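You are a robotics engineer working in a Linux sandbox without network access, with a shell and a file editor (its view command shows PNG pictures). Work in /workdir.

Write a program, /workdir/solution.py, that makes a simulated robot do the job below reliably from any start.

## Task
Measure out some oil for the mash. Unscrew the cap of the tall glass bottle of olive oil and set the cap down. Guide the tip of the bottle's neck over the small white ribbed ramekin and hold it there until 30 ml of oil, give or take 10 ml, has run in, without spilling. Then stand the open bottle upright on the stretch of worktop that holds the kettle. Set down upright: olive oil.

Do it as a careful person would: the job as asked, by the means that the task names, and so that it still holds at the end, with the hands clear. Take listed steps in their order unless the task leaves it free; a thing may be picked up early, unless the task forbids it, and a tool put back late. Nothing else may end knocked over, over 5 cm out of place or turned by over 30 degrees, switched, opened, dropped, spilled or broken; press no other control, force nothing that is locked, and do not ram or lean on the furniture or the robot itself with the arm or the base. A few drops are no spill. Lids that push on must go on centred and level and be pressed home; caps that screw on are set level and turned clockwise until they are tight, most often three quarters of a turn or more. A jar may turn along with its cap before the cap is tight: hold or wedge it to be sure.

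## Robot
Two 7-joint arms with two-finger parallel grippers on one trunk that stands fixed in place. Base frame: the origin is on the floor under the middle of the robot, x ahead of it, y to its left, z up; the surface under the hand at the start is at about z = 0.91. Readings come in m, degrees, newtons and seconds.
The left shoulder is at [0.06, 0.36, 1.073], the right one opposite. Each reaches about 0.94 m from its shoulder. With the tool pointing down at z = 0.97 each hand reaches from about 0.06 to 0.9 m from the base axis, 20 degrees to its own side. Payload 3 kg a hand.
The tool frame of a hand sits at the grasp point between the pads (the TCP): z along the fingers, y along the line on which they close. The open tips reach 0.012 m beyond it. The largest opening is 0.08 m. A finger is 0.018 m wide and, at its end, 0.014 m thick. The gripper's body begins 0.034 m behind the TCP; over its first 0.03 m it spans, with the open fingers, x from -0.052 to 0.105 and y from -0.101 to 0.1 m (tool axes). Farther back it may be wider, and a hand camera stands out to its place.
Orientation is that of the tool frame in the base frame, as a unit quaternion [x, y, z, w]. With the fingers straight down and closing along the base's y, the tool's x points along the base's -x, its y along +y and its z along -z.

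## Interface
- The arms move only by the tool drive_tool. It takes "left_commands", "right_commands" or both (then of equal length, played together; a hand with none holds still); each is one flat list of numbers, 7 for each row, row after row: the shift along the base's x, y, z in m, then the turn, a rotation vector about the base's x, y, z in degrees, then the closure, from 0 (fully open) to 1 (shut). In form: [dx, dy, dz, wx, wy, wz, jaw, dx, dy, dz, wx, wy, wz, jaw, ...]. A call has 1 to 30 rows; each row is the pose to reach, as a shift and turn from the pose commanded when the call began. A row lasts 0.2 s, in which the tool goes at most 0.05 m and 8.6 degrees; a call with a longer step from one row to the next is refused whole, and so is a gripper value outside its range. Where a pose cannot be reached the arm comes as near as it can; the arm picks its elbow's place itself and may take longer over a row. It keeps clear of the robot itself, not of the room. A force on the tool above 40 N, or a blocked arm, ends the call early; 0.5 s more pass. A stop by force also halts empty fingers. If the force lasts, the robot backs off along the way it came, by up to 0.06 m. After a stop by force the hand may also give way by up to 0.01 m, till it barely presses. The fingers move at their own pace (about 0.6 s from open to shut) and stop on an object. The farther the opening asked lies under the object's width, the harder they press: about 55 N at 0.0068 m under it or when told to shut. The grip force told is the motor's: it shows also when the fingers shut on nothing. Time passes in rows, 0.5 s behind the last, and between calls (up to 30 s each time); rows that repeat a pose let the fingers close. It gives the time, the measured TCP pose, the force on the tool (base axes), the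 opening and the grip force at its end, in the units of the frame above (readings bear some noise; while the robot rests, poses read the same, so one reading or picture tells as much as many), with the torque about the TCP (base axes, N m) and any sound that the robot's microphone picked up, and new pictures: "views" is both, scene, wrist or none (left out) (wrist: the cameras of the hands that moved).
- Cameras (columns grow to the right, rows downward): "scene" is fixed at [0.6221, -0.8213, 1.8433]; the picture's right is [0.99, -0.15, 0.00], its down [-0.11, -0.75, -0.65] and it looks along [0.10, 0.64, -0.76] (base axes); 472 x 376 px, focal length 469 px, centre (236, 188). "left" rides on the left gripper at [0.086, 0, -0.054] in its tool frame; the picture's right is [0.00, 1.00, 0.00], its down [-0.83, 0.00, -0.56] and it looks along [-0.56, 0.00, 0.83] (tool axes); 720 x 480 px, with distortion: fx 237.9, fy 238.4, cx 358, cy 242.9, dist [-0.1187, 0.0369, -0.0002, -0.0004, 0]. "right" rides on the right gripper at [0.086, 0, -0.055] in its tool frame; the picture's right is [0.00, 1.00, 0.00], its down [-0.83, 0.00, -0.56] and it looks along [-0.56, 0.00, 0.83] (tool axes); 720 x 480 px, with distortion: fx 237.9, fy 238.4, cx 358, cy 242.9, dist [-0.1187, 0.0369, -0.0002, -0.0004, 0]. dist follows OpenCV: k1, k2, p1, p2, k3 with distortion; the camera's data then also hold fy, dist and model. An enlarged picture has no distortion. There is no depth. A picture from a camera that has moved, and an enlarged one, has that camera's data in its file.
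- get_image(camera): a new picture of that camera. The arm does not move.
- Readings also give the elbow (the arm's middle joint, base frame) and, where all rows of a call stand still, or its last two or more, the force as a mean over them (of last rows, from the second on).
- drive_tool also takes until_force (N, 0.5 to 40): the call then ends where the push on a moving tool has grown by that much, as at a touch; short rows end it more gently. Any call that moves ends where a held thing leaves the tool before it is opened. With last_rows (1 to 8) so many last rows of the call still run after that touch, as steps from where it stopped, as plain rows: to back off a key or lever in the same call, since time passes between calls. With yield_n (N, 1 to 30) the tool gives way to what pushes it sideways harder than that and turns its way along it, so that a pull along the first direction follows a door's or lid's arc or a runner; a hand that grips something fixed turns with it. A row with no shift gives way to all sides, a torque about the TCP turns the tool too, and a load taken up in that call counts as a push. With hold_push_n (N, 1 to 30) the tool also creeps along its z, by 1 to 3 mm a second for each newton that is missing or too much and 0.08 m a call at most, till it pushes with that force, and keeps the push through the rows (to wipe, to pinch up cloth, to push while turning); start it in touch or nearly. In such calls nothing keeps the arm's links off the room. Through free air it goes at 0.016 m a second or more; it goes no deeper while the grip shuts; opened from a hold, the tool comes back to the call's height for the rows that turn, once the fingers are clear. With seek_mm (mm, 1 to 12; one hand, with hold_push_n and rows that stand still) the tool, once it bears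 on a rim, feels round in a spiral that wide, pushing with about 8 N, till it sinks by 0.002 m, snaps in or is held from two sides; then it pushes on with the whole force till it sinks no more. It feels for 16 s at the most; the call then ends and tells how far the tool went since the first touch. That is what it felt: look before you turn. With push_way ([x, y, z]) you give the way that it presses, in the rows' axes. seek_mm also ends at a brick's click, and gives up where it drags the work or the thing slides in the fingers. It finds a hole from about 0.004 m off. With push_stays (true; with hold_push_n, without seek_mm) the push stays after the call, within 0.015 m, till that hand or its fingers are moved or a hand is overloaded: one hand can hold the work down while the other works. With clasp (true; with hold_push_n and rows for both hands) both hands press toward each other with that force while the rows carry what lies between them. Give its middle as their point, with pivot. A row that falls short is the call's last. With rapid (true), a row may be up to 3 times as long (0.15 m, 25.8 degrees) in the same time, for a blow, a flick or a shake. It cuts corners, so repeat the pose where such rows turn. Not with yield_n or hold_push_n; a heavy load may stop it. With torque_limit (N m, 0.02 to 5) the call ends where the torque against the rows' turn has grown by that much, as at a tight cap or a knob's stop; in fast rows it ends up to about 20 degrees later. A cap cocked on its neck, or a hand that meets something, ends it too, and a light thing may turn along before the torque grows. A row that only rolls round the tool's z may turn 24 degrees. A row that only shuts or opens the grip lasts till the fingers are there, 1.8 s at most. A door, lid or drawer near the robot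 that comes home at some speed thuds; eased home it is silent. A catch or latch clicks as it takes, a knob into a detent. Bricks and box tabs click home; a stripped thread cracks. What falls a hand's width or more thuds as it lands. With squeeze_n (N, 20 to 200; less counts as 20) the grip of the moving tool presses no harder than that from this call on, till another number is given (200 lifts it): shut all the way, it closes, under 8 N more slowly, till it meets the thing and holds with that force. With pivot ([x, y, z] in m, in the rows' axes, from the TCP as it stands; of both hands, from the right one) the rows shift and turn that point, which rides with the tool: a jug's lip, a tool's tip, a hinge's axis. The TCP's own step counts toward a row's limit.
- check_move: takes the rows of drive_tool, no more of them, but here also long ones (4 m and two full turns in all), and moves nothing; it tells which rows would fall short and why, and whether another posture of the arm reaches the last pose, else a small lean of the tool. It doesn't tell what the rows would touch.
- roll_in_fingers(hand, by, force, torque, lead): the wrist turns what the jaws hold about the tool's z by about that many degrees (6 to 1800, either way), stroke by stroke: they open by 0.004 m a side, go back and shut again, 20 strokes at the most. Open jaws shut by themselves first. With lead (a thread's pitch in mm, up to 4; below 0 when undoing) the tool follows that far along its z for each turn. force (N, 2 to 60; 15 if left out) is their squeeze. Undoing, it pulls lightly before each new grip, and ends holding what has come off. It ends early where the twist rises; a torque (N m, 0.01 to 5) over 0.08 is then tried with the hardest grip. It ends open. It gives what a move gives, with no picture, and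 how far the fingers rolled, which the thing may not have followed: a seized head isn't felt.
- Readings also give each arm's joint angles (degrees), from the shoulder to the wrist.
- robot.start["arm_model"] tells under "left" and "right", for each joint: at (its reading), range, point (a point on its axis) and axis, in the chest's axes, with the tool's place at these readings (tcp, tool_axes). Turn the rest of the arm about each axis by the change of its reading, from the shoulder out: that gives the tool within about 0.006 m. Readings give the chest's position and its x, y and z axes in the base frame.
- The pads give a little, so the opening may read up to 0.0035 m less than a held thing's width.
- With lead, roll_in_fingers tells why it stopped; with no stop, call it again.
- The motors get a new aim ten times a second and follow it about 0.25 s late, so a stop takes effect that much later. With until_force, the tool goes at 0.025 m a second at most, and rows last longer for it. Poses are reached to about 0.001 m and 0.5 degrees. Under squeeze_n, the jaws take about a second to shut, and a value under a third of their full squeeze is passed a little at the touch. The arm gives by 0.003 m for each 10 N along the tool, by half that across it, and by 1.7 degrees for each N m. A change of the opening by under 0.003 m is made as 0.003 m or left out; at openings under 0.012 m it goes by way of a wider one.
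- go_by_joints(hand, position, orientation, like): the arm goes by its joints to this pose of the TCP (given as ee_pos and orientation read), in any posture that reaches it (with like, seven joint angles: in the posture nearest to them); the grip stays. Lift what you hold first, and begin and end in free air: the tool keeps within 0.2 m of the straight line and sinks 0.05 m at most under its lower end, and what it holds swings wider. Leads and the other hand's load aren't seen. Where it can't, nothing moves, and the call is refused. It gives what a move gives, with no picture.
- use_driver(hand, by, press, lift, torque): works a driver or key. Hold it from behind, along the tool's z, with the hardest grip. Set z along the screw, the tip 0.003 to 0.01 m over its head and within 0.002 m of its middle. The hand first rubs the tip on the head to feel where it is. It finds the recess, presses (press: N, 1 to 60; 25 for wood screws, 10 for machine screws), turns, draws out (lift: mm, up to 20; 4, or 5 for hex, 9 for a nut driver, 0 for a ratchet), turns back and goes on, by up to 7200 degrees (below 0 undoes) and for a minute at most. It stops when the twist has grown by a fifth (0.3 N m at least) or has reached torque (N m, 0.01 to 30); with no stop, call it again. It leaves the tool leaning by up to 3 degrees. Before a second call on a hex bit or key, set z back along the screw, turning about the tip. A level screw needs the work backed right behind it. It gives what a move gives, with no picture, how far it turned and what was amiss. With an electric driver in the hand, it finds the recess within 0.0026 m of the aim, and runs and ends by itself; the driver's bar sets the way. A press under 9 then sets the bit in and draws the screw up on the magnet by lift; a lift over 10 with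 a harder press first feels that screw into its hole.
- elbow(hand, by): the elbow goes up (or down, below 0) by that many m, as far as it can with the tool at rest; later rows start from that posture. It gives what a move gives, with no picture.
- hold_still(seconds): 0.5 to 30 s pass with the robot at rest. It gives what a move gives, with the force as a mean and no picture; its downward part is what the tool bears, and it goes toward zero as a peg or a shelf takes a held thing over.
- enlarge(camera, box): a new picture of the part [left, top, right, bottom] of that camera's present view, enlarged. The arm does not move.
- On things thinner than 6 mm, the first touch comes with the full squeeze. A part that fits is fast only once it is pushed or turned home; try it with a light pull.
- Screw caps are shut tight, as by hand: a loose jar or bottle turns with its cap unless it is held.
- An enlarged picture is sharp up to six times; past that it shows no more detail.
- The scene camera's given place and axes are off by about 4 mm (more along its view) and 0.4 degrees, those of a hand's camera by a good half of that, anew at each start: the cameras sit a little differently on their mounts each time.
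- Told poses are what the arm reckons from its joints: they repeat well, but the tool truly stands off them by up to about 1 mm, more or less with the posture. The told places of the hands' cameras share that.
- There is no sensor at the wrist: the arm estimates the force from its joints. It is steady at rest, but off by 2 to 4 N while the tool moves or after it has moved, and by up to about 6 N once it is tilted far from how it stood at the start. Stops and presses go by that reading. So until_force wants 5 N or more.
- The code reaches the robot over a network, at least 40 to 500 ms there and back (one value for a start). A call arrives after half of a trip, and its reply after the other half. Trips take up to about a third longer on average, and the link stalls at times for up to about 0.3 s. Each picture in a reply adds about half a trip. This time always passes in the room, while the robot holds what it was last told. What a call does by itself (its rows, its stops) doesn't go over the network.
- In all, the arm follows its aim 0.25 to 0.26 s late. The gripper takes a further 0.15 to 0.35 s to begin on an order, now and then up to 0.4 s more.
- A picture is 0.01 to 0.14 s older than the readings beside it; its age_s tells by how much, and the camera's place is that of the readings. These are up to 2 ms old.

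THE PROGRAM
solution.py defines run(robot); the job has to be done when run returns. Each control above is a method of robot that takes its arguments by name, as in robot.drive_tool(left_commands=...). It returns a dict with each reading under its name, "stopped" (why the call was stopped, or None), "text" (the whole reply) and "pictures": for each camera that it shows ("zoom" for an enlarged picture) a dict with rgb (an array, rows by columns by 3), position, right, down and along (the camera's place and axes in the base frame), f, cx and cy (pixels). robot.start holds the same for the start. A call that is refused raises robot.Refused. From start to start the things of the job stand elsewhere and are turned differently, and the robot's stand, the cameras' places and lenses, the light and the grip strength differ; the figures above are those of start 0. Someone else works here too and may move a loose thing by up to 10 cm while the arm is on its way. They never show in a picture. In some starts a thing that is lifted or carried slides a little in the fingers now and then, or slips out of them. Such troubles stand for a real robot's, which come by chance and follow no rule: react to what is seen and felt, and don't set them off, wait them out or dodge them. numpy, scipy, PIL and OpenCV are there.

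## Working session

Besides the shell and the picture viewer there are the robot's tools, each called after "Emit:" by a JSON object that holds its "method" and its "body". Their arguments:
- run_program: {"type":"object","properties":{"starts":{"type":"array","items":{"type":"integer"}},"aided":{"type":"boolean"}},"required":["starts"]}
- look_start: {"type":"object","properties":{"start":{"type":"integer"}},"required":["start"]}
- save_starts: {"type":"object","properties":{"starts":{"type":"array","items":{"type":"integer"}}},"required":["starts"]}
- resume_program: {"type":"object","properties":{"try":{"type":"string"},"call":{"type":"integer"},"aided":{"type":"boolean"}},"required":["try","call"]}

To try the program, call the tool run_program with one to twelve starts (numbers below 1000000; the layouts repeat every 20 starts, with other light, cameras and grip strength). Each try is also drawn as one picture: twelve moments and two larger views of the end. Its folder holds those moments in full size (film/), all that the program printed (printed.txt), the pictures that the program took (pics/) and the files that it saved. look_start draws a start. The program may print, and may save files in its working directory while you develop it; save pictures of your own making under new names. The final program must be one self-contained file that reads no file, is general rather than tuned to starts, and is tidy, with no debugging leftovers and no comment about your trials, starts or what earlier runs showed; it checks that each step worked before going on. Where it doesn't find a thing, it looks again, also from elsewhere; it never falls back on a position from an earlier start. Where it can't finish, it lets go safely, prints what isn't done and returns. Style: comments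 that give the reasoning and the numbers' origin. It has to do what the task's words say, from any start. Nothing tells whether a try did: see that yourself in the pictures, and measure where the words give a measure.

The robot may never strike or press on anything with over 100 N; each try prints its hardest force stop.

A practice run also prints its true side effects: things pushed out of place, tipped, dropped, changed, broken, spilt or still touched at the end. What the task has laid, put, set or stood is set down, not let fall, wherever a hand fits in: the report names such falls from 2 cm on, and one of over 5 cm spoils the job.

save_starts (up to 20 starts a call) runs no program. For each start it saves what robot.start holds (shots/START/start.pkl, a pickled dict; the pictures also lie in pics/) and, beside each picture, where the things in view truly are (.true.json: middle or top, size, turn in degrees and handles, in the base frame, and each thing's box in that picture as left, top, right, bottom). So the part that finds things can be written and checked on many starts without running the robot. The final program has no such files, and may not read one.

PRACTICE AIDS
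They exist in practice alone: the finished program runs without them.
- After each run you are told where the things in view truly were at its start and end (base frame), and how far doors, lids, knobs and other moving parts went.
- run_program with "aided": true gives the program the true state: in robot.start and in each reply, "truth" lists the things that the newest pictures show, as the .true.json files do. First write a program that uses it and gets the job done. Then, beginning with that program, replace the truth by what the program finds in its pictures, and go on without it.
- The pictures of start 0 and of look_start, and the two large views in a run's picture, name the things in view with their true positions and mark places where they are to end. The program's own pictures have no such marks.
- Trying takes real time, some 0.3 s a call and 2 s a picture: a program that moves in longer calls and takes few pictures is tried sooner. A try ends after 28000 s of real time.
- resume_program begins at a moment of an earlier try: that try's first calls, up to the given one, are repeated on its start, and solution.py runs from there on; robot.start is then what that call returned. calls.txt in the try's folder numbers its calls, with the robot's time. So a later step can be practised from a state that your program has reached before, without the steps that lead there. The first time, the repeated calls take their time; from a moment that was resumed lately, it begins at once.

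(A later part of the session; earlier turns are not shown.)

```bash
cd /workdir; cat dev/src/00_head.py dev/src/10_geom.py dev/src/20_arm.py dev/src/30_world.py
```

```text
"""Measure 30 ml of olive oil into the ramekin and stand the open bottle on the kettle's worktop.

One hand holds the square bottle by its flats.  The other unscrews the cap, sets it down and then
serves as the eye: it watches the oil's edge climb the ramekin's wall while the first hand rolls
its wrist.  Every move is first played through on a model of both arms and the kitchen.

Lengths are in metres in the base frame, angles in radians unless a name or comment says degrees.
"""
from dataclasses import dataclass, replace

import cv2
import numpy as np
from scipy.optimize import least_squares
from scipy.spatial.transform import Rotation

rad = np.radians
UP = np.array([0.0, 0.0, 1.0])
OTHER = {"left": "right", "right": "left"}

DOSE = 30.0                     # millilitres
DRIFT = 0.12                    # how far a loose thing may have been moved: 10 cm and the error of seeing

# ---- Sizes of the things, as measured.  Heights are above the worktop. ----
TOP = 0.91                      # the worktop's height
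BOTTLE_HALF = 0.031             # half the width across the flats
BOTTLE_HEIGHT = 0.288           # up to the mouth
CAP_RADIUS, CAP_TOP = 0.0165, 0.291
NECK_RADIUS = 0.0138
RAMEKIN_RADIUS, RAMEKIN_HEIGHT = 0.0445, 0.046
RAMEKIN_BORE, RAMEKIN_FLOOR = 0.0375, 0.008     # inside: 30 ml stand 6.8 mm deep
RIM_BEAD = 0.0026               # radius of the rim's round section
TUMBLER_RADIUS, TUMBLER_HEIGHT = 0.039, 0.092

# ---- How things are held and carried. ----
BACK_OFF = 0.07                 # from here the open finger tips are 35 mm clear of the glass
CARRY_LIFT = 0.035              # low, so that the bottle lands on its foot if it slips
POUR_HEIGHT = 0.122             # of the TCP; the rolled hand reaches 0.101 m below it
STREAM_THROW = 0.008            # the stream lands about this far beyond the middle of the mouth
CAP_GRIP_HEIGHT = 0.286         # the cap's edge then stands 3 mm out of the finger tips
ENOUGH_ROOM = 0.014             # the least gap that a plan may leave; the balls are a little generous


class Failed(Exception):
    """A step cannot be done; the text says why."""


class Changed(Exception):
    """The scene is no longer what the plan assumed, so the step has to be planned anew."""


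class Slipped(Changed):
    """What a hand held has left its fingers."""


# =================================================================================================
# Geometry
# =================================================================================================

def wrap(angle, period=2 * np.pi):
    return (angle + period / 2) % period - period / 2


def unit(vectors):
    return vectors / np.linalg.norm(vectors, axis=-1, keepdims=True)


def heading(azimuth):
    azimuth = np.asarray(azimuth, float)
    return np.stack([np.cos(azimuth), np.sin(azimuth), np.zeros_like(azimuth)], -1)


def at_height(xy, height):
    """Points that high above the worktop."""
    xy = np.asarray(xy, float)[..., :2]
    return np.concatenate([xy, np.broadcast_to(TOP + height, xy.shape[:-1])[..., None]], -1)


def tool_axes(azimuth, pitch=0.0, roll=0.0):
    """Tool axes (columns) for fingers that point to that azimuth and that far below level.

    Without roll the camera is on top.  The tool's x is then the axis of a held upright bottle, so
    the roll of a level hand is the bottle's tilt.
    """
    azimuth, pitch, roll = np.broadcast_arrays(azimuth, pitch, roll)
    cos, sin = np.cos(pitch)[..., None], np.sin(pitch)[..., None]
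    z = heading(azimuth) * cos - UP * sin
    top = heading(azimuth) * sin + UP * cos
    x = top * np.cos(roll)[..., None] + np.cross(z, top) * np.sin(roll)[..., None]
    return np.stack([x, np.cross(z, x), z], -1)


def turn_between(axes_from, axes_to):
    """Rotation vector, in the base frame, that takes one orientation to the other."""
    return Rotation.from_matrix(axes_to @ np.swapaxes(axes_from, -1, -2)).as_rotvec()


def straight(start, end, step=0.02, turn=rad(6)):
    """Poses (position, axes) along the straight way between two poses, without the first."""
    (p0, r0), (p1, r1) = start, end
    vector = turn_between(r0, r1)
    count = int(np.ceil(max(1, np.linalg.norm(p1 - p0, axis=-1).max() / step,
                            np.linalg.norm(vector, axis=-1).max() / turn)))
    return [(p0 + (p1 - p0) * k / count, Rotation.from_rotvec(vector * k / count).as_matrix() @ r0)
            for k in range(1, count + 1)]


def gap_between(balls, radii, other_balls, other_radii):
    """Least gap between two sets of balls; leading axes broadcast."""
    square = ((balls ** 2).sum(-1)[..., :, None] + (other_balls ** 2).sum(-1)[..., None, :]
              - 2 * balls @ np.swapaxes(other_balls, -1, -2))
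    return (np.sqrt(np.maximum(square, 0)) - radii[:, None] - other_radii).min((-1, -2))


# =================================================================================================
# The arms: kinematics and a hull of balls
# =================================================================================================

# Balls (x, y, z, radius) in the tool frame: open fingers, palm, camera on its bracket, flange.
HAND_BALLS = np.array(
    [(0, y, z, r) for y in (-0.047, 0.047) for z, r in ((0.001, 0.011), (-0.022, 0.014))]
    + [(0, y, z, 0.026) for y in (-0.077, -0.04, 0, 0.04, 0.077) for z in (-0.058, -0.08)]
    + [(-0.028, 0, -0.062, 0.025), (0.05, 0, -0.085, 0.025), (0.088, 0, -0.066, 0.03)]
    + [(0, -0.06, -0.122, 0.03), (0, 0.06, -0.122, 0.03), (0, 0, -0.125, 0.047),
       (0, 0, -0.18, 0.05), (0, 0, -0.24, 0.05)])
# The forearm as balls (back from the wrist, out along joint 6, radius): it passes the wrist on one side.
FOREARM_BALLS = np.array([(0, 0, 0.055), (0, 0.075, 0.055), (0.07, 0.085, 0.04), (0.13, 0.075, 0.04),
                          (0.19, 0.035, 0.055), (0.24, 0, 0.06), (0.3, 0, 0.06)])
CAMERA_PLACE = np.array([0.086, 0.0, -0.054])
CAMERA_AXES = np.array([[0.0, 1.0, 0.0], [-0.83, 0.0, -0.56], [-0.56, 0.0, 0.83]])   # right, down, along


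def place(balls, position, axes):
    """Centres in the base frame of balls that ride with the tool."""
    return position[..., None, :] + balls[:, :3] @ np.swapaxes(axes, -1, -2)


class Arm:
    """One arm, from robot.start["arm_model"].  All methods work on many postures at once."""

    RADII = np.concatenate([HAND_BALLS[:, 3], FOREARM_BALLS[:, 2], np.full(10, 0.063)])
    HAND = slice(0, 17)                 # balls ahead of the flange ...
    FAR_FROM_HAND = slice(-14, None)    # ... and those of the same arm that they can run into
    BEHIND_HAND = slice(len(HAND_BALLS), None)

    def __init__(self, start, hand):
        model = start["arm_model"][hand]
        chest, origin = np.array(start["chest axes"]).T, np.array(start["chest position"])
        self.zero = rad(model["at"])
        self.low, self.high = rad(model["range"]).T
        # The controller swings the elbow about near a joint's end and near the stretched elbow,
        # and towards 150 degrees of joint 6 the hand folds against the forearm.
        self.low[3], self.high[5] = rad(15), rad(150)
        self.points = np.array(model["point"]) @ chest.T + origin
        self.axes = np.array(model["axis"]) @ chest.T
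        self.axes /= np.linalg.norm(self.axes, axis=1, keepdims=True)
        self.tcp = chest @ model["tcp"] + origin
        self.tool = Rotation.from_matrix(chest @ np.array(model["tool_axes"]).T).as_matrix()
        self.skew = np.cross(np.eye(3), self.axes[:, None])

    def chain(self, q):
        """TCP, tool axes, and a point on and the direction of each joint's axis."""
        angle = (q - self.zero)[..., None, None]
        turns = np.eye(3) + np.sin(angle) * self.skew + (1 - np.cos(angle)) * (self.skew @ self.skew)
        turn, shift = np.broadcast_to(np.eye(3), q.shape[:-1] + (3, 3)), 0.0
        points, axes = [], []
        for j in range(7):
            points.append(turn @ self.points[j] + shift)
            axes.append(turn @ self.axes[j])
            turn = turn @ turns[..., j, :, :]
            shift = points[-1] - turn @ self.points[j]
        return turn @ self.tcp + shift, turn @ self.tool, np.stack(points, -2), np.stack(axes, -2)

    def pose(self, q):
        return self.chain(q)[:2]

    def balls(self, q):
        tcp, tool, points, axes = self.chain(q)
        shoulder, upper, elbow, wrist = (points[..., [j], :] for j in (1, 2, 3, 4))
        forearm = axes[..., [4], :]
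        forearm = forearm * np.sign(((wrist - elbow) * forearm).sum(-1, keepdims=True))
        sides = np.array([[-1.0], [1.0]])
        return np.concatenate([
            place(HAND_BALLS, tcp, tool),
            wrist - FOREARM_BALLS[:, [0]] * forearm + FOREARM_BALLS[:, [1]] * axes[..., [5], :],
            elbow + 0.05 * sides * axes[..., [3], :],
            shoulder + (upper - shoulder) * np.array([[0.85], [0.6], [0.35]]),
            shoulder + 0.07 * sides * axes[..., [1], :],
            shoulder - UP * np.array([[0.1], [0.18], [0.26]])], -2)

    def room_in_joints(self, q):
        return np.minimum(q - self.low, self.high - q).min(-1)

    def step(self, q, position, axes, damping):
        """The least joint motion towards a pose, which is how the controller moves, and the miss."""
        tcp, tool, points, joint_axes = self.chain(q)
        lever = 0.3   # metres that one radian counts for
        miss = np.concatenate([position - tcp, lever * turn_between(tool, axes)], -1)
        columns = np.concatenate([np.cross(joint_axes, tcp[..., None, :] - points), lever * joint_axes], -1)
        normal = np.swapaxes(columns, -1, -2) @ columns + damping * np.eye(6)
        change = (columns @ np.linalg.solve(normal, miss[..., None]))[..., 0]
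        change *= np.minimum(1, 0.4 / (np.abs(change).max(-1, keepdims=True) + 1e-9))
        return change, np.linalg.norm(miss, axis=-1)

    def solve(self, position, axes, seeds):
        """Postures at the poses, one from each seed, and which of them got there."""
        q, edge = seeds, rad(12)
        for _ in range(40):
            change, miss = self.step(q, position, axes, 3e-4)
            q = np.clip(q + change, self.low + edge, self.high - edge)
        return q, miss < 3e-4

    def follow(self, q, poses):
        """Postures along tool poses as drive_tool will take them, and which can keep to the way."""
        trail, good = [], np.ones(q.shape[:-1], bool)
        for position, axes in poses:
            before = q
            for _ in range(2):
                change, miss = self.step(q, position, axes, 1e-5)
                q = q + change
            # A joint that runs three times as fast as the tool turns marks a singular posture.
            good &= (miss < 0.004) & (np.abs(q - before).max(-1) < rad(18))
            trail.append(q)
        return np.array(trail), good


# =================================================================================================
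# The kitchen
# =================================================================================================

# Fixed furniture as boxes (x0, y0, z0, x1, y1, z1).  x and y count from the front right corner of
# the kettle's worktop, z from its surface.
FURNITURE = np.array([
    (0.0, 0.0, -1.0, 1.0, 2.0, -0.008),         # worktop: its height is sure, so it needs less margin
    (-0.02, -0.7, -1.0, 1.0, 2.0, -0.05),       # door knobs under it, fridge beside it
    (0.608, -1.0, -1.0, 1.0, 2.0, 2.0),         # back wall
    (-1.0, -1.0, -1.0, 1.0, -0.45, 2.0),        # side wall with its shelf
    (0.29, 0.0, 0.555, 1.0, 2.0, 2.0),          # wall cupboard
    (0.24, 0.0, 0.62, 1.0, 2.0, 0.72),          # its knobs
    (0.09, -0.7, -1.0, 1.0, -0.105, 0.215),     # microwave
    (0.32, 0.68, 0.0, 1.0, 1.02, 0.38),         # tap
    (0.1, 1.15, 0.0, 1.0, 2.0, 0.35),           # kitchenware beyond the sink
    (0.365, 0.417, 0.0, 0.46, 0.483, 0.033),    # sponge
    (0.48, 0.41, 0.0, 0.56, 0.49, 0.227),       # dish soap
])
STRETCH = np.array([0.608, 0.518])              # the kettle's worktop, from that corner to the sink
# The kettle, from the middle of its base: handle, spout and the switch lever that must stay untouched.
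KETTLE_RADIUS, KETTLE_HEIGHT = 0.09, 0.24
KETTLE_PARTS = np.array([(-0.02, -0.145, 0.0, 0.02, 0.0, 0.23), (-0.025, 0.0, 0.15, 0.025, 0.1, 0.225),
                         (-0.125, -0.08, 0.0, -0.07, -0.03, 0.055)])
TRUNK = np.array([(-0.3, -0.5, 0.0, 0.2, 0.5, 0.7)])   # in the base frame


@dataclass(frozen=True)
class World:
    """Where things stand (x, y), or None for what is in a hand or not there."""
    corner: np.ndarray
    kettle: np.ndarray
    tumbler: np.ndarray = None
    ramekin: np.ndarray = None
    bottle: np.ndarray = None
    yaw: float = 0.0                # of the normal of the bottle's front label
    cap: np.ndarray = None          # once it lies on the worktop
    unsure: tuple = None            # (place, radius) in which the bottle stands, while it is being sought

    def boxes(self):
        return np.concatenate([FURNITURE + np.tile(at_height(self.corner, 0), 2),
                               KETTLE_PARTS + np.tile(at_height(self.kettle, 0), 2), TRUNK])

    def posts(self):
        """Upright cylinders on the worktop: (x, y, radius, height)."""
        things = [(self.kettle, KETTLE_RADIUS, KETTLE_HEIGHT), (self.cap, CAP_RADIUS, 0.02),
                  (self.tumbler, TUMBLER_RADIUS, TUMBLER_HEIGHT),
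                  (self.ramekin, RAMEKIN_RADIUS, RAMEKIN_HEIGHT),
                  (self.bottle, 0.04, 0.225), (self.bottle, CAP_RADIUS, CAP_TOP),
                  (*(self.unsure or (None, 0)), CAP_TOP)]
        return np.array([(*xy, radius, height) for xy, radius, height in things if xy is not None])

    def distance(self, points, worktop=True):
        """From each point to the nearest surface; below zero inside a thing."""
        x, y, z = np.moveaxis(points, -1, 0).astype(np.float32)
        least = np.full(x.shape, 1.0, np.float32)

        def outside(*beyond):
            apart = np.sqrt(sum(np.maximum(b, 0) ** 2 for b in beyond))
            return apart + np.minimum(np.maximum.reduce(beyond), 0)

        for x0, y0, z0, x1, y1, z1 in self.boxes()[0 if worktop else 2:].tolist():
            least = np.minimum(least, outside(np.maximum(x0 - x, x - x1), np.maximum(y0 - y, y - y1),
                                              np.maximum(z0 - z, z - z1)))
        for px, py, radius, height in self.posts().tolist():
            least = np.minimum(least, outside(np.hypot(x - px, y - py) - radius, z - TOP - height))
        return least

    def gap(self, balls, radii, worktop=True):
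        return (self.distance(balls, worktop) - radii).min(-1)

    def inside_stretch(self, xy):
        """How far a place lies inside the borders of the kettle's worktop."""
        return np.minimum(xy - self.corner, self.corner + STRETCH - xy).min(-1)
```

```bash
cd /workdir; cat dev/src/40_vision.py
```

```text
# =================================================================================================
# Seeing.  Each thing is found by trying a model of it at many places and asking the pictures.
# =================================================================================================

class View:
    """One picture with its camera.  Colours are kept as logarithms, so contrasts ignore exposure."""

    def __init__(self, picture):
        self.origin = np.array(picture["position"])
        self.axes = np.array([picture["right"], picture["down"], picture["along"]])
        self.focal = np.array([picture["f"], picture.get("fy") or picture["f"]])
        self.centre = np.array([picture["cx"], picture["cy"]])
        self.distortion = picture.get("dist")
        self.rgb = picture["rgb"].astype(np.float32)
        self.size = np.array(self.rgb.shape[1::-1])
        self.log = np.log(cv2.GaussianBlur(self.rgb, (0, 0), 0.7) + 8)   # +8 calms the grain in the dark
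        self.light = self.log.mean(2)
        # Lamps and shadows shift colours between blue and orange; glass and oil make them greener.
        self.green = 1.5 * (self.log[..., 1] - self.light)

    def project(self, points):
        local = (points - self.origin) @ self.axes.T
        flat = local[..., :2] / np.maximum(local[..., 2:], 1e-3)
        if self.distortion is not None:     # the tangential terms stay under half a pixel
            square = np.minimum((flat ** 2).sum(-1, keepdims=True), 9)
            flat = flat * (1 + self.distortion[0] * square + self.distortion[1] * square ** 2)
        return flat * self.focal + self.centre

    def sample(self, image, points):
        """The image's values where the points show, NaN outside the picture."""
        pixels = self.project(points).astype(np.float32).reshape(-1, points.shape[-2], 2)
        parts = [cv2.remap(image, pixels[i:i + 30000], None, cv2.INTER_LINEAR,
                           borderMode=cv2.BORDER_CONSTANT, borderValue=(np.nan,) * 3)
                 for i in range(0, len(pixels), 30000)]
        return np.concatenate(parts).reshape(points.shape[:-1] + image.shape[2:])

    def pixels_per_metre(self, point):
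        return self.focal[0] / max((point - self.origin) @ self.axes[2], 0.02)

    def blurred(self, image, point, metres):
        """The image smoothed over that length at the distance of the point."""
        return cv2.GaussianBlur(image, (0, 0), max(0.3, metres * self.pixels_per_metre(point)))


def circle(radius, height, count=32):
    return heading(np.linspace(0, 2 * np.pi, count, endpoint=False)) * radius + UP * height


def grid(low, high, step):
    return np.stack(np.meshgrid(*[np.arange(a, b + step / 2, step) for a, b in zip(low, high)]),
                    -1).reshape(-1, len(low))


def best_place(score, low, high, step):
    """The place in a rectangle that scores highest, to a quarter of the step, and its score."""
    for _ in range(2):
        places = grid(low, high, step)
        scores = score(places)
        best = places[scores.argmax()]
        low, high, step = best - step, best + step, step / 4
    return best, scores.max()


def contrast(difference, limit):
    """Mean of differences, each cut off, so that a few bright spots cannot stand in for a shape."""
    return np.clip(np.nan_to_num(difference), -limit, limit).mean(-1) / limit


def find_corner(view):
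    """The front right corner of the worktop, where its speckle ends, and how sharply it ends."""
    xs, ys = np.arange(0.3, 0.8, 0.002), np.arange(-0.7, 0.05, 0.002)
    light = view.sample(view.light, at_height(np.stack(np.meshgrid(xs, ys, indexing="ij"), -1), 0))

    def edge(lines):
        """The line with a step in brightness all along it and more speckle after it than before."""
        whole = np.isfinite(lines).mean(1) > 0.5
        lines = np.where(whole[:, None], lines, 0)
        # Straight edges do not vary along a line and those of things are rare on it: speckle remains.
        rough = np.log(np.nanmedian(np.abs(np.exp(lines[:, 3:]) - np.exp(lines[:, :-3])), 1) + 0.3)
        rough[~whole] = np.nan
        span = 12
        scores = np.nan_to_num([(rough[i:i + span].mean() - rough[i - span:i].mean())
                                * np.sqrt(np.nanmedian(np.abs(lines[i + 1] - lines[i - 1])))
                                for i in range(span, len(lines) - span)])
        return span + scores.argmax(), scores.max()

    i, front_rise = edge(light[:, ys > -0.25])
    j, end_rise = edge(light[i:].T)
    return np.array([xs[i], ys[j]]), min(front_rise, end_rise)


def find_kettle(views, low, high):
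    """A cream body between a black base and a black lid."""
    front = heading(rad(np.linspace(120, 240, 9)))
    base, lid = front * 0.085 + UP * 0.017, circle(0.04, 0.225, 9)
    foot, shoulder = front * 0.078 + UP * 0.06, front * 0.064 + UP * 0.185
    around = front * 0.115

    def score(places):
        total = 0
        for view in views:
            light = [view.sample(view.blurred(view.light, at_height(low, 0), 0.003),
                                 at_height(places, 0)[:, None] + part)
                     for part in (base, foot, lid, shoulder, around)]
            total += (contrast(light[1] - light[0], 1.5) + contrast(light[3] - light[2], 1.5)
                      + contrast(light[4] - light[0], 1.0)) / 3
        return total / len(views)
    return best_place(score, low, high, 0.008)


def find_rim(views, low, high, radius, height, width, limit):
    """A level ring that is brighter (limit > 0) or darker (limit < 0) than both its sides."""
    def score(places):
        total = 0
        for view in views:
            light = view.blurred(view.light, at_height((low + high) / 2, height), width / 6)
            inner, rim, outer = (view.sample(light, at_height(places, 0)[:, None] + circle(r, height))
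                                 for r in (radius - width, radius, radius + width))
            total += (contrast((rim - inner) * np.sign(limit), abs(limit))
                      + contrast((rim - outer) * np.sign(limit), abs(limit))) / 2
        return total / len(views)
    return best_place(score, low, high, width / 2)


def find_ramekin(views, low, high):
    return find_rim(views, low, high, RAMEKIN_RADIUS - 0.003, RAMEKIN_HEIGHT, 0.007, 0.25)


def find_tumbler(views, low, high):
    return find_rim(views, low, high, TUMBLER_RADIUS - 0.001, TUMBLER_HEIGHT, 0.005, -0.25)


def goldness(view):
    """1 on the cap's deep gold, 0 on everything paler (floor, wood) or yellower (sponge)."""
    red, green, blue = np.moveaxis(view.log - np.median(view.log, (0, 1)) + np.median(view.light), 2, 0)
    return np.clip((red - blue - 0.55) / 0.3, 0, 1) * np.clip((red - green - 0.08) / 0.08, 0, 1)


def cap_outline(view, places, top):
    """Points on the outline of a cap with its top at that height, and the outward direction there."""
    middle = at_height(places, top - 0.01)[:, None]
    sight = unit(middle - view.origin)
    away = unit(sight * [1, 1, 0] + 1e-6)
    across = np.cross(away, UP)
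    cos, sin = circle(1, 0).T[:2, :, None]
    # The outline is the far half of the top's edge and the near half of the bottom's.
    edge = middle + CAP_RADIUS * (cos * across + sin * away) + 0.01 * UP * np.sign(sin.round(6))
    return edge, unit(cos * across * np.abs(sight[..., 2:]) + sin * np.cross(across, sight))


def find_cap(view, low, high, top):
    """The cap with its top at that height: gold inside the outline of its cylinder, and not around it."""
    gold = goldness(view)

    def score(places):
        edge, outward = cap_outline(view, places, top)
        inside = [view.sample(gold, edge - depth * outward) for depth in (0.0015, 0.006)]
        outside = [view.sample(gold, edge + depth * outward) for depth in (0.0015, 0.006)]
        return contrast(sum(inside) - sum(outside), 2)
    return best_place(score, low, high, 0.004)


def refine_cap(view, xy, top):
    """From close by a lamp's reflection can whiten half the cap, so go by the outline's edges alone."""
    def score(places):
        edge, outward = cap_outline(view, places, top)
        step = view.sample(view.log, edge - 0.0006 * outward) - view.sample(view.log, edge + 0.0006 * outward)
        return contrast(np.linalg.norm(step, axis=-1), 0.6)
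    return best_place(score, xy - 0.009, xy + 0.009, 0.0006)


# Patches of the bottle's labels: (side: +1 front, -1 back, half width, from, to, white or green).
LABELS = [(1, 0.0255, 0.094, 0.169, "white"), (1, 0.0255, 0.034, 0.094, "green"),
          (-1, 0.022, 0.038, 0.147, "white")]


def label_evidence(view, feet, axes, reach):
    """How well the labels' borders show for bottles with these feet and axes (front, side, up).

    `reach` is how far to either side of a border the picture is read.  Gives a score of up to 1
    for each pose and the weight that it deserves, which is small when a label is seen edge-on.
    """
    middle = feet.mean(0)
    channels = {"white": view.blurred(view.log[..., 0], middle, reach / 4),     # the glass takes out red
                "green": view.blurred(view.log[..., 1] - view.log[..., 0], middle, reach / 4)}
    sight = view.origin - (feet + 0.1 * axes[..., 2])
    facing = (sight * axes[..., 0]).sum(-1) - np.array([[1], [-1]]) * BOTTLE_HALF
    facing /= np.linalg.norm(sight, axis=-1)
    scores = np.zeros(len(feet))
    for side, half, bottom, top, colour in LABELS:
        seen = side * facing[(1 - side) // 2] > 0.05
        if not seen.any():
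            continue
        steps = np.linspace(0.12, 0.88, 6)
        borders = [(np.full(6, s * half), bottom + steps * (top - bottom), s, 0) for s in (-1, 1)]
        borders += [((2 * steps - 1) * half, np.full(6, h), 0, s) for h, s in ((bottom, -1), (top, 1))]
        parts = []
        for across, height, out_across, out_up in borders:
            inside, outside = (view.sample(channels[colour], feet[seen, None] + np.stack(
                [np.full(6, side * BOTTLE_HALF), across + d * out_across, height + 1.5 * d * out_up], -1)
                @ np.swapaxes(axes[seen], 1, 2)) for d in (-reach, reach))
            parts.append(contrast(inside - outside, 0.5))
        # Any edge in the room can pass for one border; only a label has all four.
        scores[seen] += (np.mean(parts, 0) + np.min(parts, 0)) / 2 * (0.55 if side > 0 else 0.9)
    return scores, np.clip(np.maximum(facing[0], -facing[1]) / 0.35, 0, 1)


# The bottle's cross-sections: (height, half the length of a flat, radius of the corners).
OUTLINE = np.array([(h, 0.019, 0.012) for h in np.arange(0.015, 0.2, 0.012)]
                   + [(0.212, 0.012, 0.014), (0.222, 0.006, 0.0145)]
                   + [(h, 0.0, 0.0135) for h in np.arange(0.24, 0.272, 0.006)])


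def outline_evidence(view, feet, axes, reach, sections=OUTLINE):
    """How well the glass's outline shows, up to 1: it darkens what is behind it, red and blue most."""
    height, flat, radius = sections.T
    eye = np.einsum("nij,ni->nj", axes, view.origin - feet)[:, :2]      # in the bottle's own axes
    sight = -eye / np.linalg.norm(eye, axis=1, keepdims=True)
    channel = view.blurred(view.light + 2 * (view.light - view.log[..., 1]), feet.mean(0), reach / 4)
    sides = []
    for sign in (-1, 1):
        outward = sign * sight[:, None, ::-1] * [1, -1]
        for _ in range(2):      # the line of sight touches the corner that stands out furthest
            corner = np.sign(outward) * flat[:, None]
            tangent = corner + outward * radius[:, None] - eye[:, None]
            outward = sign * tangent[..., ::-1] * [1, -1] / np.linalg.norm(tangent, axis=2, keepdims=True)
        inside, outside = (view.sample(channel, feet[:, None] + np.dstack(
            [corner + outward * (radius[:, None] + d), np.tile(height, (len(feet), 1))])
            @ np.swapaxes(axes, 1, 2)) for d in (-reach, reach))
        sides.append(contrast(outside - inside, 0.25))
    return (np.mean(sides, 0) + np.min(sides, 0)) / 2


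def upright(yaw):
    return np.stack([heading(yaw), heading(yaw + np.pi / 2), np.broadcast_to(UP, yaw.shape + (3,))], -1)


def find_bottle(view, low, high, step):
    """The standing bottle by its labels: place, yaw and score."""
    def score(poses, reach):
        feet, axes = at_height(poses, 0), upright(poses[:, 2])
        return np.prod(label_evidence(view, feet, axes, reach), 0)

    def around(places, yaws):
        return np.column_stack([np.repeat(places, len(yaws), 0), np.tile(yaws, len(places))])

    poses = around(grid(low, high, step), rad(np.arange(0, 360, 10)))
    poses = poses[np.argsort(-score(poses, 0.003))]
    # Follow up the best of each quarter turn: half of the front label can pass for the back label.
    leads = np.concatenate([poses[poses[:, 2] // (np.pi / 2) == k][:3] for k in range(4)])
    nudges = around(grid([-0.003] * 2, [0.003] * 2, 0.001), rad(np.arange(-8, 9, 1.0)))
    poses = (leads[:, None] + nudges).reshape(-1, 3)
    scores = score(poses, 0.0015)
    # The score is flat over a millimetre or two, so take the middle of its top.
    best = poses[scores.argmax()]
    offsets = np.column_stack([poses[:, :2] - best[:2], wrap(poses[:, 2] - best[2])])
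    near_top = (scores > scores.max() - 0.04) & (np.abs(offsets) < [0.006, 0.006, 0.3]).all(1)
    best = best + offsets[near_top].mean(0)
    return best[:2], best[2], scores.max()


def centre_bottle(view, xy, yaw, ahead):
    """The standing bottle from close by, corrected across the direction `ahead` only, and the score."""
    across = np.array([-ahead[1], ahead[0]])
    axes = np.column_stack([ahead, across])

    def score(offsets):
        return outline_evidence(view, at_height(xy + offsets @ axes.T, 0), upright(np.full(len(offsets), yaw)), 0.002)
    offset, best = best_place(score, np.full(2, -0.018), np.full(2, 0.018), 0.002)
    return xy + offset[1] * across, best


def find_mouth(view, before, pose, guess):
    """The middle of the held bottle's mouth in the tool frame, and a score of up to 1.

    `before` is the same picture without the bottle: the glass tints it green by about 0.07.  The
    jaws fix the bottle along the tool's y, so one picture is enough for the other two axes.
    """
    position, axes = pose
    tint = view.blurred(view.green - before.green, position + axes @ guess, 0.0005)
    tint = np.clip((tint - np.median(tint)) / 0.06, 0, 1)
    angle = rad([-90] * 6 + [90] * 6 + list(range(-55, 56, 10)))[:, None]
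    back = np.array(list(np.linspace(0.003, 0.033, 6)) * 2 + [0] * 12)[:, None] * axes[:, 0]

    def score(places):
        mouth = (position + places @ axes[:, [0, 2]].T)[:, None]
        sight = unit(mouth - view.origin)
        across = unit(np.cross(axes[:, 0], sight))
        ahead, lip = np.cross(sight, across), np.cross(axes[:, 0], across)
        lip *= np.sign((lip * ahead).sum(-1, keepdims=True))
        edge = mouth - back + NECK_RADIUS * (np.sin(angle) * across + np.cos(angle) * lip)
        outward = np.sin(angle) * across + np.cos(angle) * ahead
        step = sum(view.sample(tint, edge - d * outward) - view.sample(tint, edge + d * outward)
                   for d in (0.001, 0.003)) / 2
        parts = [contrast(part, 1) for part in np.split(step, [6, 12], 1)]      # two sides and the lip
        return (np.mean(parts, 0) + np.min(parts, 0)) / 2
    (x, z), best = best_place(score, guess[[0, 2]] - [0.045, 0.03], guess[[0, 2]] + [0.02, 0.03], 0.002)
    return np.array([x, 0, z]), best


def fit_rim(view, xy):
    """The middle of the ramekin's rim as this camera sees it, and the share of edge points that fit.

    The rim is a bright ring of round section.  Its sharp edges are the outer one on the far side
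    and the inner one on the near side.  Fitting the height as well takes the camera's mounting error
    out of the level reading.
    """
    centre = at_height(xy, RAMEKIN_HEIGHT - RIM_BEAD)
    offset = rad(np.r_[-100:101:4, 124:237:4])
    azimuth = np.arctan2(*(centre - view.origin)[1::-1]) + offset
    light = view.blurred(view.light, centre, 0.0002)

    def edge(middle):
        ring = middle + (RAMEKIN_RADIUS - RIM_BEAD) * heading(azimuth)
        normal = unit(np.cross(heading(azimuth + np.pi / 2), ring - view.origin))
        normal *= (np.sign((normal * heading(azimuth)).sum(1)) * np.where(offset < 2, 1, -1))[:, None]
        return ring + RIM_BEAD * normal, normal

    for reach in (0.004, 0.002, 0.001):
        points, normal = edge(centre)
        steps = np.arange(-reach, reach, 0.0001)
        profile = np.nan_to_num(view.sample(light, points[:, None] + steps[:, None] * normal[:, None]))
        found = points + steps[2 + (profile[:, :-4] - profile[:, 4:]).argmax(1), None] * normal
        # Each edge point fixes a plane through the camera, which the ring has to touch.
        planes = unit(np.cross(heading(azimuth + np.pi / 2), found - view.origin))
        fit = least_squares(lambda middle: ((edge(middle)[0] - found) * planes).sum(1), centre,
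                            loss="cauchy", f_scale=0.0002, x_scale=0.001, gtol=1e-14)
        centre = fit.x
    return centre, np.mean(np.abs(fit.fun) < 0.0003)


def read_oil(view, rim):
    """The millilitres in the ramekin, from the oil's edge on its far wall, and whether any oil shows."""
    floor = rim + UP * (RAMEKIN_FLOOR - RAMEKIN_HEIGHT + RIM_BEAD)
    wall = floor + RAMEKIN_BORE * heading(np.arctan2(*(rim - view.origin)[1::-1]) + rad(np.r_[-55:56]))
    step = 0.0001
    heights = np.arange(-0.002, 0.018, step)
    green = view.blurred(view.green, rim, 0.0003)
    white = np.nanpercentile(view.sample(green, wall[:, None] + np.linspace(0.02, 0.028, 9)[:, None] * UP), 35)
    # Oil is at least 0.13 greener than the china; half of that marks its edge.
    oily = view.sample(green, wall[:, None] + heights[:, None] * UP) > white + 0.07
    # The stream and the neck only ever add green, so believe the lower columns.
    depth = np.percentile(oily.sum(1) * step + heights[0], 35)
    spots = grid([-0.03] * 2, [0.03] * 2, 0.001)
    puddle = view.sample(green, floor + np.pad(spots[np.hypot(*spots.T) < 0.03], [(0, 0), (0, 1)]))
    return max(depth, 0) * np.pi * RAMEKIN_BORE ** 2 * 1e6, np.mean(puddle > white + 0.2) > 0.004
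```

```bash
cd /workdir; cat dev/src/50_plan.py
```

```text
# =================================================================================================
# Planning.  Many candidates are drawn, played through on the model, and the roomiest is taken.
# =================================================================================================

@dataclass(frozen=True)
class Hold:
    """A grip on the upright bottle with a level hand: how high, and how far short of its axis."""
    height: float
    short: float
    width: float

    def pose(self, xy, azimuth):
        return at_height(xy, self.height) - self.short * heading(azimuth), tool_axes(azimuth)

    def foot(self, position, axes):
        return position + axes @ [-self.height, 0, self.short]

    @property
    def balls(self):
        # The lowest ball reaches below the foot, which allows for a slide in the fingers.
        body = [(h, 0.038) for h in (0.005, 0.04, 0.075, 0.11, 0.14, 0.17, 0.2)]
        return np.array([(h - self.height, 0, self.short, r)
                         for h, r in body + [(0.245, 0.018), (0.275, 0.018)]])


# By the flats at the centre of mass, where the weight twists the pads least; 11 mm stay before the palm.
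BODY = Hold(0.12, 0.008, 2 * BOTTLE_HALF)
# By the round neck, which can be reached from any side and above the low things around the bottle.
NECK = Hold(0.253, 0.003, 0.027)
MOUTH = np.array([BOTTLE_HEIGHT - BODY.height, 0, BODY.short])     # in the tool frame, before any slide
HELD_CAP = np.array([(0, 0, 0.002, 0.018)])
DOWNWARD = tool_axes(0.0, np.pi / 2, np.pi)
# Ways to carry: (lift, bend to the side).  The last one clears the ramekin's rim and is a last resort.
DETOURS = [(CARRY_LIFT, bend) for bend in (0, 0.07, -0.07, 0.14, -0.14)] + [(0.1, 0)]
FRONT_STRIP = 0.17       # of the worktop: further back the wall cupboard leaves no room to turn the cap
SWEEP = rad([10, 20, 30, 40, 50, 60, 70, 80, 90, 97, 104])      # tilts that a pour passes through


def backed_off(pose, distance=BACK_OFF):
    position, axes = pose
    return position - distance * axes[..., 2], axes


def carry_corners(start, goal, height, bend):
    """Up to the TCP's carrying height, to the goal by way of a point to the side, and no further."""
    first, last = at_height(start[0], height), at_height(goal[0], height)
    side = np.cross(UP, last - first)
    side /= np.linalg.norm(side, axis=-1, keepdims=True) + 1e-9
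    half_turned = Rotation.from_rotvec(turn_between(start[1], goal[1]) / 2).as_matrix() @ start[1]
    return [(first, start[1]), ((first + last) / 2 + bend * side, half_turned), (last, goal[1])]


def through(start, corners, step=0.03, turn=rad(8)):
    return [pose for a, b in zip([start] + corners, corners) for pose in straight(a, b, step, turn)]


def pour_pose(ramekin, azimuth, roll, mouth=MOUTH):
    """The tool pose at a roll of the wrist; `mouth` is the bottle's mouth in the tool frame.

    Up to 60 degrees, where no oil runs yet, the bottle turns on the spot.  From there on the mouth
    stays over the ramekin.  The hand sinks as the foot of the bottle swings up.
    """
    aimed = tool_axes(azimuth, 0, np.sign(roll) * np.maximum(np.abs(roll), rad(60)))
    spot = ramekin - (aimed @ (mouth + [STREAM_THROW, 0, 0]))[..., :2]
    sunk = np.clip(np.abs(roll) / rad(40) - 1, 0, 1)
    height = BODY.height + CARRY_LIFT + sunk * (POUR_HEIGHT - BODY.height - CARRY_LIFT)
    return at_height(spot, height), tool_axes(azimuth, 0, roll)


def in_frame(points, position, axes, slack=0.0):
    """Whether the camera of a hand at each pose has all the points in the free part of its picture."""
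    local = ((points - position[..., None, :]) @ axes - CAMERA_PLACE) @ CAMERA_AXES.T
    right, down = np.moveaxis(local[..., :2] / np.maximum(local[..., 2:], 1e-6), -1, 0)
    return ((np.abs(right) < 0.9 + 3 * slack) & (down > -0.85 - slack) & (down < 0.22 + slack)).all(-1)


def in_sight(points, cameras, world, screen):
    """Whether neither the kitchen nor the hull `screen` lies between each camera and the points."""
    lines = points + np.linspace(0.2, 0.85, 8)[:, None, None] * (cameras[:, None, None] - points)
    lines = lines.reshape(len(cameras), 8 * len(points), 3)
    thin = np.zeros(lines.shape[1])
    return (replace(world, bottle=None, unsure=None).gap(lines, thin) > 0) & (gap_between(lines, thin, *screen) > 0)


@dataclass
class Pour:
    """How the bottle gets from a grip to the ramekin, and the arm's postures on that way."""
    azimuth: float
    side: int
    detour: tuple
    trail: np.ndarray
    worth: float


@dataclass
class Move:
    """How a hand grips the bottle (its posture), and where it then stands it."""
    hand: str
    grip: np.ndarray
    place: np.ndarray = None
    azimuth: float = None
    detour: tuple = None


class Planner:
    def __init__(self, start):
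        self.arms = {hand: Arm(start, hand) for hand in OTHER}
        self.random = np.random.default_rng(0)

    # ---- Judging postures ----

    def hull(self, hand, q, held=None):
        """Centres and radii of all balls of an arm and its load over one or many postures."""
        arm, q = self.arms[hand], np.atleast_2d(q)
        balls, radii = arm.balls(q), arm.RADII
        if held is not None:
            balls = np.concatenate([balls, place(held, *arm.pose(q))], 1)
            radii = np.concatenate([radii, held[:, 3]])
        balls, radii = balls.reshape(-1, 3), np.tile(radii, len(q))
        keep = np.unique(np.round(np.column_stack([balls / 0.02, radii * 1000])), axis=0, return_index=True)[1]
        return balls[keep], radii[keep]

    def room(self, hand, q, world, held=None, other=None):
        """The least gap in a posture: to the kitchen, to the arm itself, to the other arm's hull and
        to the joints' ends, where 14 degrees count as 20 mm."""
        arm = self.arms[hand]
        balls, radii = arm.balls(q), arm.RADII
        gaps = [world.gap(balls, radii), (arm.room_in_joints(q) - rad(6)) * 0.02 / rad(8),
                gap_between(balls[..., arm.HAND, :], radii[arm.HAND],
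                            balls[..., arm.FAR_FROM_HAND, :], radii[arm.FAR_FROM_HAND])]
        if held is not None:
            load = place(held, *arm.pose(q))
            gaps += [world.gap(load, held[:, 3], worktop=False),
                     gap_between(load, held[:, 3], balls[..., arm.BEHIND_HAND, :], radii[arm.BEHIND_HAND])]
            balls, radii = np.concatenate([balls, load], -2), np.concatenate([radii, held[:, 3]])
        if other is not None:
            # The controller keeps its own distance between the arms and would bend the way to do so.
            gaps.append(gap_between(balls, radii, *other) - 0.012)
        return np.minimum.reduce(gaps)

    def play(self, hand, q, poses, world, held=None, other=None):
        """Postures along straight tool motion and the least room on it (below zero if it fails)."""
        trail, good = self.arms[hand].follow(q, poses)
        return trail, np.where(good, self.room(hand, trail, world, held, other).min(0), -1)

    def postures(self, hand, pose, near):
        """One posture for each pose, from seeds scattered around `near`, and which are true ones."""
        arm, count = self.arms[hand], len(pose[0])
        scatter = self.random.uniform(0.2, 1.6, (count, 1)) * self.random.normal(size=(count, 7))
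        return arm.solve(*pose, np.clip(near + scatter, arm.low, arm.high))

    @staticmethod
    def worth(room, effort=0.0):
        """Room counts up to 30 mm; beyond that the smaller motion (in radians) decides."""
        return np.where(room >= ENOUGH_ROOM, np.minimum(room, 0.03) - 0.002 * effort, -np.inf)

    @staticmethod
    def best_few(q, worth, count):
        """Indices of the best postures, leaving out those that are almost the same."""
        chosen = []
        for i in np.argsort(-worth):
            if np.isfinite(worth[i]) and len(chosen) < count and all(
                    np.abs(q[i] - q[j]).max() > rad(20) for j in chosen):
                chosen.append(i)
        return np.array(chosen, int)

    # ---- Gripping and carrying the bottle ----

    def grips(self, hand, hold, xy, azimuth, world, near):
        """Postures that grip a bottle at these places from these sides, and the room on the way in."""
        pose = hold.pose(xy, azimuth)
        q, reached = self.postures(hand, pose, near)
        way_out = [pose] + straight(pose, backed_off(pose))
        room = np.minimum(self.room(hand, q, world, hold.balls), self.play(hand, q, way_out, world)[1])
        return q, np.where(reached, room, -1)

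    def carries(self, hand, q, hold, goal, then, world):
        """The best of the DETOURS for each posture and goal, with the poses `then` played behind it.

        Gives the worth, the detour's index and the last posture.
        """
        start = self.arms[hand].pose(q)
        best, choice, last = np.full(len(q), -np.inf), np.zeros(len(q), int), q.copy()
        for index, (lift, bend) in enumerate(DETOURS):
            corners = carry_corners(start, goal, hold.height + lift, bend)
            trail, room = self.play(hand, q, through(start, corners + then), world, hold.balls)
            length = sum(np.linalg.norm(b[0] - a[0], axis=-1) for a, b in zip(corners, corners[1:]))
            length = length + 0.1 * np.linalg.norm(turn_between(start[1], goal[1]), axis=-1)
            worth = self.worth(room, 10 * length + 100 * (lift - CARRY_LIFT))
            better = worth > best
            best[better], choice[better], last[better] = worth[better], index, trail[-1, better]
        return best, choice, last

    def pours(self, hand, q, world):
        """The best Pour, or None, from each of some postures that grip the bottle's body."""
        azimuth, side = (a.ravel() for a in np.meshgrid(rad(np.arange(0, 360, 12)), (-1, 1)))
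        sweep = [pour_pose(world.ramekin, azimuth, side * tilt) for tilt in (1e-6, *SWEEP)]
        hand_room = np.min([np.minimum(world.gap(place(HAND_BALLS, *pose), HAND_BALLS[:, 3]),
                                       world.gap(place(BODY.balls, *pose), BODY.balls[:, 3], worktop=False))
                            for pose in sweep], 0)
        facing = self.arms[hand].pose(q)[1][:, :, 2] @ heading(azimuth).T
        grip, option = np.nonzero((hand_room >= ENOUGH_ROOM) & (facing > np.cos(rad(110))))
        plans = [None] * len(q)
        if not len(grip):
            return plans
        stand, *tilted = [(position[option], axes[option]) for position, axes in sweep]
        worth, detour, _ = self.carries(hand, q[grip], BODY, stand, [stand] + tilted, world)
        # Better to tilt the bottle where it has the worktop under it and can be stood afterwards.
        worth -= 0.1 * np.clip(0.06 - world.inside_stretch(stand[0][:, :2]), 0, 0.08)
        for i in np.unique(grip[np.isfinite(worth)]):
            k = np.where(grip == i, worth, -np.inf).argmax()
            start, (lift, bend) = self.arms[hand].pose(q[i]), DETOURS[detour[k]]
            turning = [(position[k], axes[k]) for position, axes in [stand] + tilted]
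            way = through(start, carry_corners(start, turning[0], BODY.height + lift, bend) + turning)
            plans[i] = Pour(azimuth[option[k]], side[option[k]], (lift, bend),
                            self.arms[hand].follow(q[i], way)[0], worth[k])
        return plans

    def set_downs(self, hand, q, hold, xy, azimuth, world):
        """For postures that hold the bottle: the worth of standing it at these places, gripped from
        these sides, and of letting go there, and the index of the detour to take."""
        goal = hold.pose(xy, azimuth)
        worth, detour, last = self.carries(hand, q, hold, goal, [goal], world)
        way_out = self.play(hand, last, straight(goal, backed_off(goal)), world)[1]
        return np.where(way_out >= ENOUGH_ROOM, worth, -np.inf), detour

    def free_places(self, world, count, radius, depth=0.36):
        """Random places on the kettle's worktop with that much free around them, also to its edges."""
        xy = world.corner + self.random.uniform(radius, [depth, STRETCH[1] - radius], (20 * count, 2))
        return xy[world.distance(at_height(xy, 0.01), worktop=False) > radius][:count]

    # ---- The helping hand ----

    def unscrewing(self, hand, xy, world, other, near):
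        """A posture with the fingers down around the cap and room for the wrist's strokes, or None.

        roll_in_fingers strokes through most of the range of joint 7; the posture has its middle.
        """
        arm, count = self.arms[hand], 40
        pose = np.tile(at_height(xy, CAP_GRIP_HEIGHT), (count, 1)), np.tile(DOWNWARD, (count, 1, 1))
        q, reached = self.postures(hand, pose, near)
        q[:, 6] = (arm.low[6] + arm.high[6]) / 2
        low = arm.pose(q)
        raised, good = arm.follow(q, straight(low, backed_off(low, 0.045)))
        strokes = np.array([q, raised[-1]])[:, None] + np.outer(rad(np.arange(-140, 141, 35)), np.eye(7)[6])[:, None]
        room = self.room(hand, strokes, world, None, other).min((0, 1))
        worth = self.worth(np.where(reached & good, room, -1), np.abs(q - near)[:, :6].sum(1))
        return q[worth.argmax()] if np.isfinite(worth.max()) else None

    @staticmethod
    def roomy_for_hand(pose, world, other):
        """Which poses leave the hand itself room: a cheap test before the arm's postures are sought."""
        balls, radii = place(HAND_BALLS, *pose), HAND_BALLS[:, 3]
        return np.minimum(world.gap(balls, radii), gap_between(balls, radii, *other) - 0.012) > ENOUGH_ROOM

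    def cap_place(self, hand, world, other, sweep, near):
        """A posture above a free place for the cap, out of the way that the pour sweeps, or None."""
        xy = self.free_places(world, 4000, 0.035)
        axes = tool_axes(self.random.uniform(-np.pi, np.pi, len(xy)), np.pi / 2, np.pi)
        # As near to the worktop as the model lets the finger tips come.
        low = at_height(xy, 0.025)
        aside = gap_between(at_height(xy, 0.01)[:, None], np.array([CAP_RADIUS]), *sweep)
        keep = np.nonzero((aside > 0.02) & self.roomy_for_hand((low, axes), world, other))[0]
        # Half of the trials go to the places nearest to this arm's side, which the other does not screen.
        own_side = np.argsort(xy[keep, 1] * (1 if hand == "right" else -1))
        keep = np.union1d(keep[:200], keep[own_side[:200]])
        if not len(keep):
            return None
        pose = at_height(xy[keep], 0.07), axes[keep]
        q, reached = self.postures(hand, pose, near)
        room = self.play(hand, q, [pose] + straight(pose, (low[keep], pose[1])), world, None, other)[1]
        worth = self.worth(np.where(reached, room, -1), np.abs(q - near).sum(1) / 2)
        worth += 0.2 * np.minimum(aside[keep], 0.06) + 0.2 * np.minimum(world.inside_stretch(xy[keep]), 0.07)
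        return q[worth.argmax()] if np.isfinite(worth.max()) else None

    def viewpoint(self, hand, points, world, other, screen, near, distances, elevations, sides=(-np.pi, np.pi)):
        """A posture from which the hand's camera sees the points, or None.

        The camera looks at their middle from within the ranges of distance, elevation and azimuth,
        with nothing of the kitchen or of the hull `screen` in between.
        """
        count, middle, draw = 4000, points.mean(0), self.random.uniform
        sight = tool_axes(draw(*sides, count), draw(*elevations, count), draw(-np.pi, np.pi, count))
        camera = middle - sight[..., 2] * draw(*distances, (count, 1))
        # The points go in the upper middle of the picture: fingers and palm fill its lower third.
        off_centre = Rotation.from_rotvec(draw([-0.5, -0.5, 0], [0.05, 0.5, 0], (count, 3))).as_matrix()
        axes = sight @ off_centre @ CAMERA_AXES
        position = camera - axes @ CAMERA_PLACE
        keep = in_frame(points, position, axes) & (axes[:, 2, 2] < -0.15)
        keep[keep] = self.roomy_for_hand((position[keep], axes[keep]), world, other)
        keep[keep] = in_sight(points, camera[keep], world, screen)
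        keep = np.nonzero(keep)[0][:500]
        if not len(keep):
            return None
        q, reached = self.postures(hand, (position[keep], axes[keep]), near)
        room = self.room(hand, q, world, None, other) - 0.006      # the other arm will move close by
        worth = self.worth(np.where(reached, room, -1), np.abs(q - near).sum(1))
        return q[worth.argmax()] if np.isfinite(worth.max()) else None

    def watching(self, holder, pour, world, near):
        """A posture for the other hand that sees the bottle's neck and into the ramekin, or None."""
        arm = self.arms[holder]
        tilted = pour.trail[np.abs(arm.pose(pour.trail)[1][:, 2, 0]) < np.cos(rad(72))]
        position, axes = arm.pose(tilted[[0, -1]])
        neck = position + axes @ MOUTH
        points = np.concatenate([at_height(world.ramekin, 0) + circle(RAMEKIN_RADIUS, RAMEKIN_HEIGHT + 0.01, 6), neck])
        # From ahead of the mouth or from its side, so that the neck does not cover the oil.
        facing = np.arctan2(-axes[0, 1, 0], -axes[0, 0, 0])
        return self.viewpoint(OTHER[holder], points, world, self.hull(holder, pour.trail, BODY.balls),
                              self.hull(holder, tilted, BODY.balls[:-2]), near, (0.22, 0.44),
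                              rad([42, 56]), facing + rad([-115, 115]))

    # ---- The job as a whole.  `now` holds both arms' postures. ----

    def grip_for_job(self, world, now, capped):
        """A Move to grip the bottle's body where it stands such that all later steps are possible."""
        free, options = replace(world, bottle=None), []
        azimuth = world.yaw + np.repeat(np.arange(4), 80) * np.pi / 2
        for hand in OTHER:
            q, room = self.grips(hand, BODY, np.tile(world.bottle, (len(azimuth), 1)), azimuth, free, now[hand])
            worth = self.worth(room, np.abs(q - now[hand]).sum(1) / 2)
            few = self.best_few(q, worth, 5)
            if len(few) and (not capped or self.unscrewing(OTHER[hand], world.bottle, free, None, now[OTHER[hand]])
                             is not None):
                options += [(worth[i] + pour.worth, hand, q[i], pour)
                            for i, pour in zip(few, self.pours(hand, q[few], free)) if pour]
        for _, hand, grip, pour in sorted(options, key=lambda option: -option[0]):
            helper, holding = OTHER[hand], self.hull(hand, grip)
            if capped and (self.unscrewing(helper, world.bottle, free, holding, now[helper]) is None
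                           or self.cap_place(helper, world, holding, self.hull(hand, pour.trail, BODY.balls),
                                             now[helper]) is None):
                continue
            if self.watching(hand, pour, free, now[helper]) is not None:
                return Move(hand, grip)
        return None

    def move_by_neck(self, world, now, capped):
        """A Move by the neck to a place where grip_for_job succeeds, or None."""
        free, count, moves = replace(world, bottle=None), 300, []
        for hand in OTHER:
            azimuth = self.random.uniform(-np.pi, np.pi, 600)
            q, room = self.grips(hand, NECK, np.tile(world.bottle, (600, 1)), azimuth, free, now[hand])
            few = self.best_few(q, self.worth(room, np.abs(q - now[hand]).sum(1)), 8)
            xy = self.free_places(free, count, 0.065, FRONT_STRIP)
            if not len(few) or not len(xy):
                continue
            pick = self.random.choice(few, len(xy))
            turn = self.random.uniform(-1, 1, len(xy)) * rad(50)
            worth, detour = self.set_downs(hand, q[pick], NECK, xy, azimuth[pick] + turn, free)
            # The room that a hand has at the new place, from the best of the four sides.
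            sides = (world.yaw + turn)[:, None] + np.arange(4) * np.pi / 2
            pose = BODY.pose(xy[:, None], sides)
            room = np.minimum(*(free.gap(place(HAND_BALLS, *p), HAND_BALLS[:, 3]) for p in (pose, backed_off(pose))))
            worth += np.minimum(np.where(np.cos(sides) > -0.2, room, -1).max(1), 0.04)
            moves += [(worth[i], Move(hand, q[pick[i]], xy[i], azimuth[pick[i]] + turn[i], DETOURS[detour[i]]),
                       world.yaw + turn[i]) for i in np.nonzero(np.isfinite(worth))[0]]
        tried = []
        for _, move, yaw in sorted(moves, key=lambda option: -option[0]):
            if len(tried) < 12 and all(np.linalg.norm(move.place - xy) > 0.04 or abs(wrap(yaw - other, np.pi / 2)) > 0.3
                                       for xy, other in tried):
                tried.append((move.place, yaw))
                if self.grip_for_job(replace(world, bottle=move.place, yaw=yaw), now, capped):
                    return move
        return None

    # ---- Free moves ----

    def route(self, hand, start, goal, world, held, other):
        """Postures that lead from start to goal on straight lines in joint space, or None.

        Two trees of random postures grow from the ends until a clear line joins them.
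        """
        arm = self.arms[hand]
        ends = np.array([start, goal])
        end_room = self.room(hand, ends, world, held, other)

        def clear(a, b, margin):
            count = 2 + int(np.abs(b - a).max() / rad(3.5))
            good = np.ones(len(a), bool)
            for share in np.array_split(self.random.permutation(np.linspace(0, 1, count)), 1 + count // 8):
                q = a[good] + share[:, None, None] * (b - a)[good]
                # Near its ends the way cannot be roomier than they are.
                apart = np.linalg.norm(q[..., None, :] - ends, axis=-1)
                needed = np.minimum(margin, (end_room - 0.003 + 0.025 * apart).min(-1))
                room = self.room(hand, q, world, held, other)
                good[good] = (room >= np.minimum(needed, (arm.room_in_joints(q) - rad(7)) * 0.02 / rad(8))).all(0)
                good &= np.minimum(arm.room_in_joints(a), arm.room_in_joints(b)) > -rad(9)
                if not good.any():
                    break
            return good

        if clear(ends[:1], ends[1:], 0.04)[0]:
            return [goal]
        trees = [[[start]], [[goal]]]       # each node as the list of postures that leads to it
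        for margin in [0.04] * 3 + [0.03] * 3 + [0.02] * 6:
            for tree, far in zip(trees, ends[::-1]):
                parents = [tree[int(u ** 2 * len(tree))] for u in self.random.random(120)]
                a = np.array([way[-1] for way in parents])
                b = (a + self.random.uniform(0, 0.6, (120, 1)) * (far - a)
                     + self.random.uniform(0.1, 0.7, (120, 1)) * self.random.normal(size=a.shape))
                b = np.clip(b, arm.low + rad(20), arm.high - rad(20))
                tree += [way + [q] for way, q, good in zip(parents, b, clear(a, b, margin)) if good]
            ways = [trees[0][i] + trees[1][j][::-1] for i, j in set(zip(
                *(self.random.integers(len(tree), size=1500) for tree in trees)))]
            ways.sort(key=lambda way: np.linalg.norm(np.diff(way, axis=0), axis=1).sum() + 0.3 * len(way))
            for way in ways[:150]:
                lines = np.array(way)
                if clear(lines[:-1], lines[1:], margin).all():
                    return way[1:]
        return None
```

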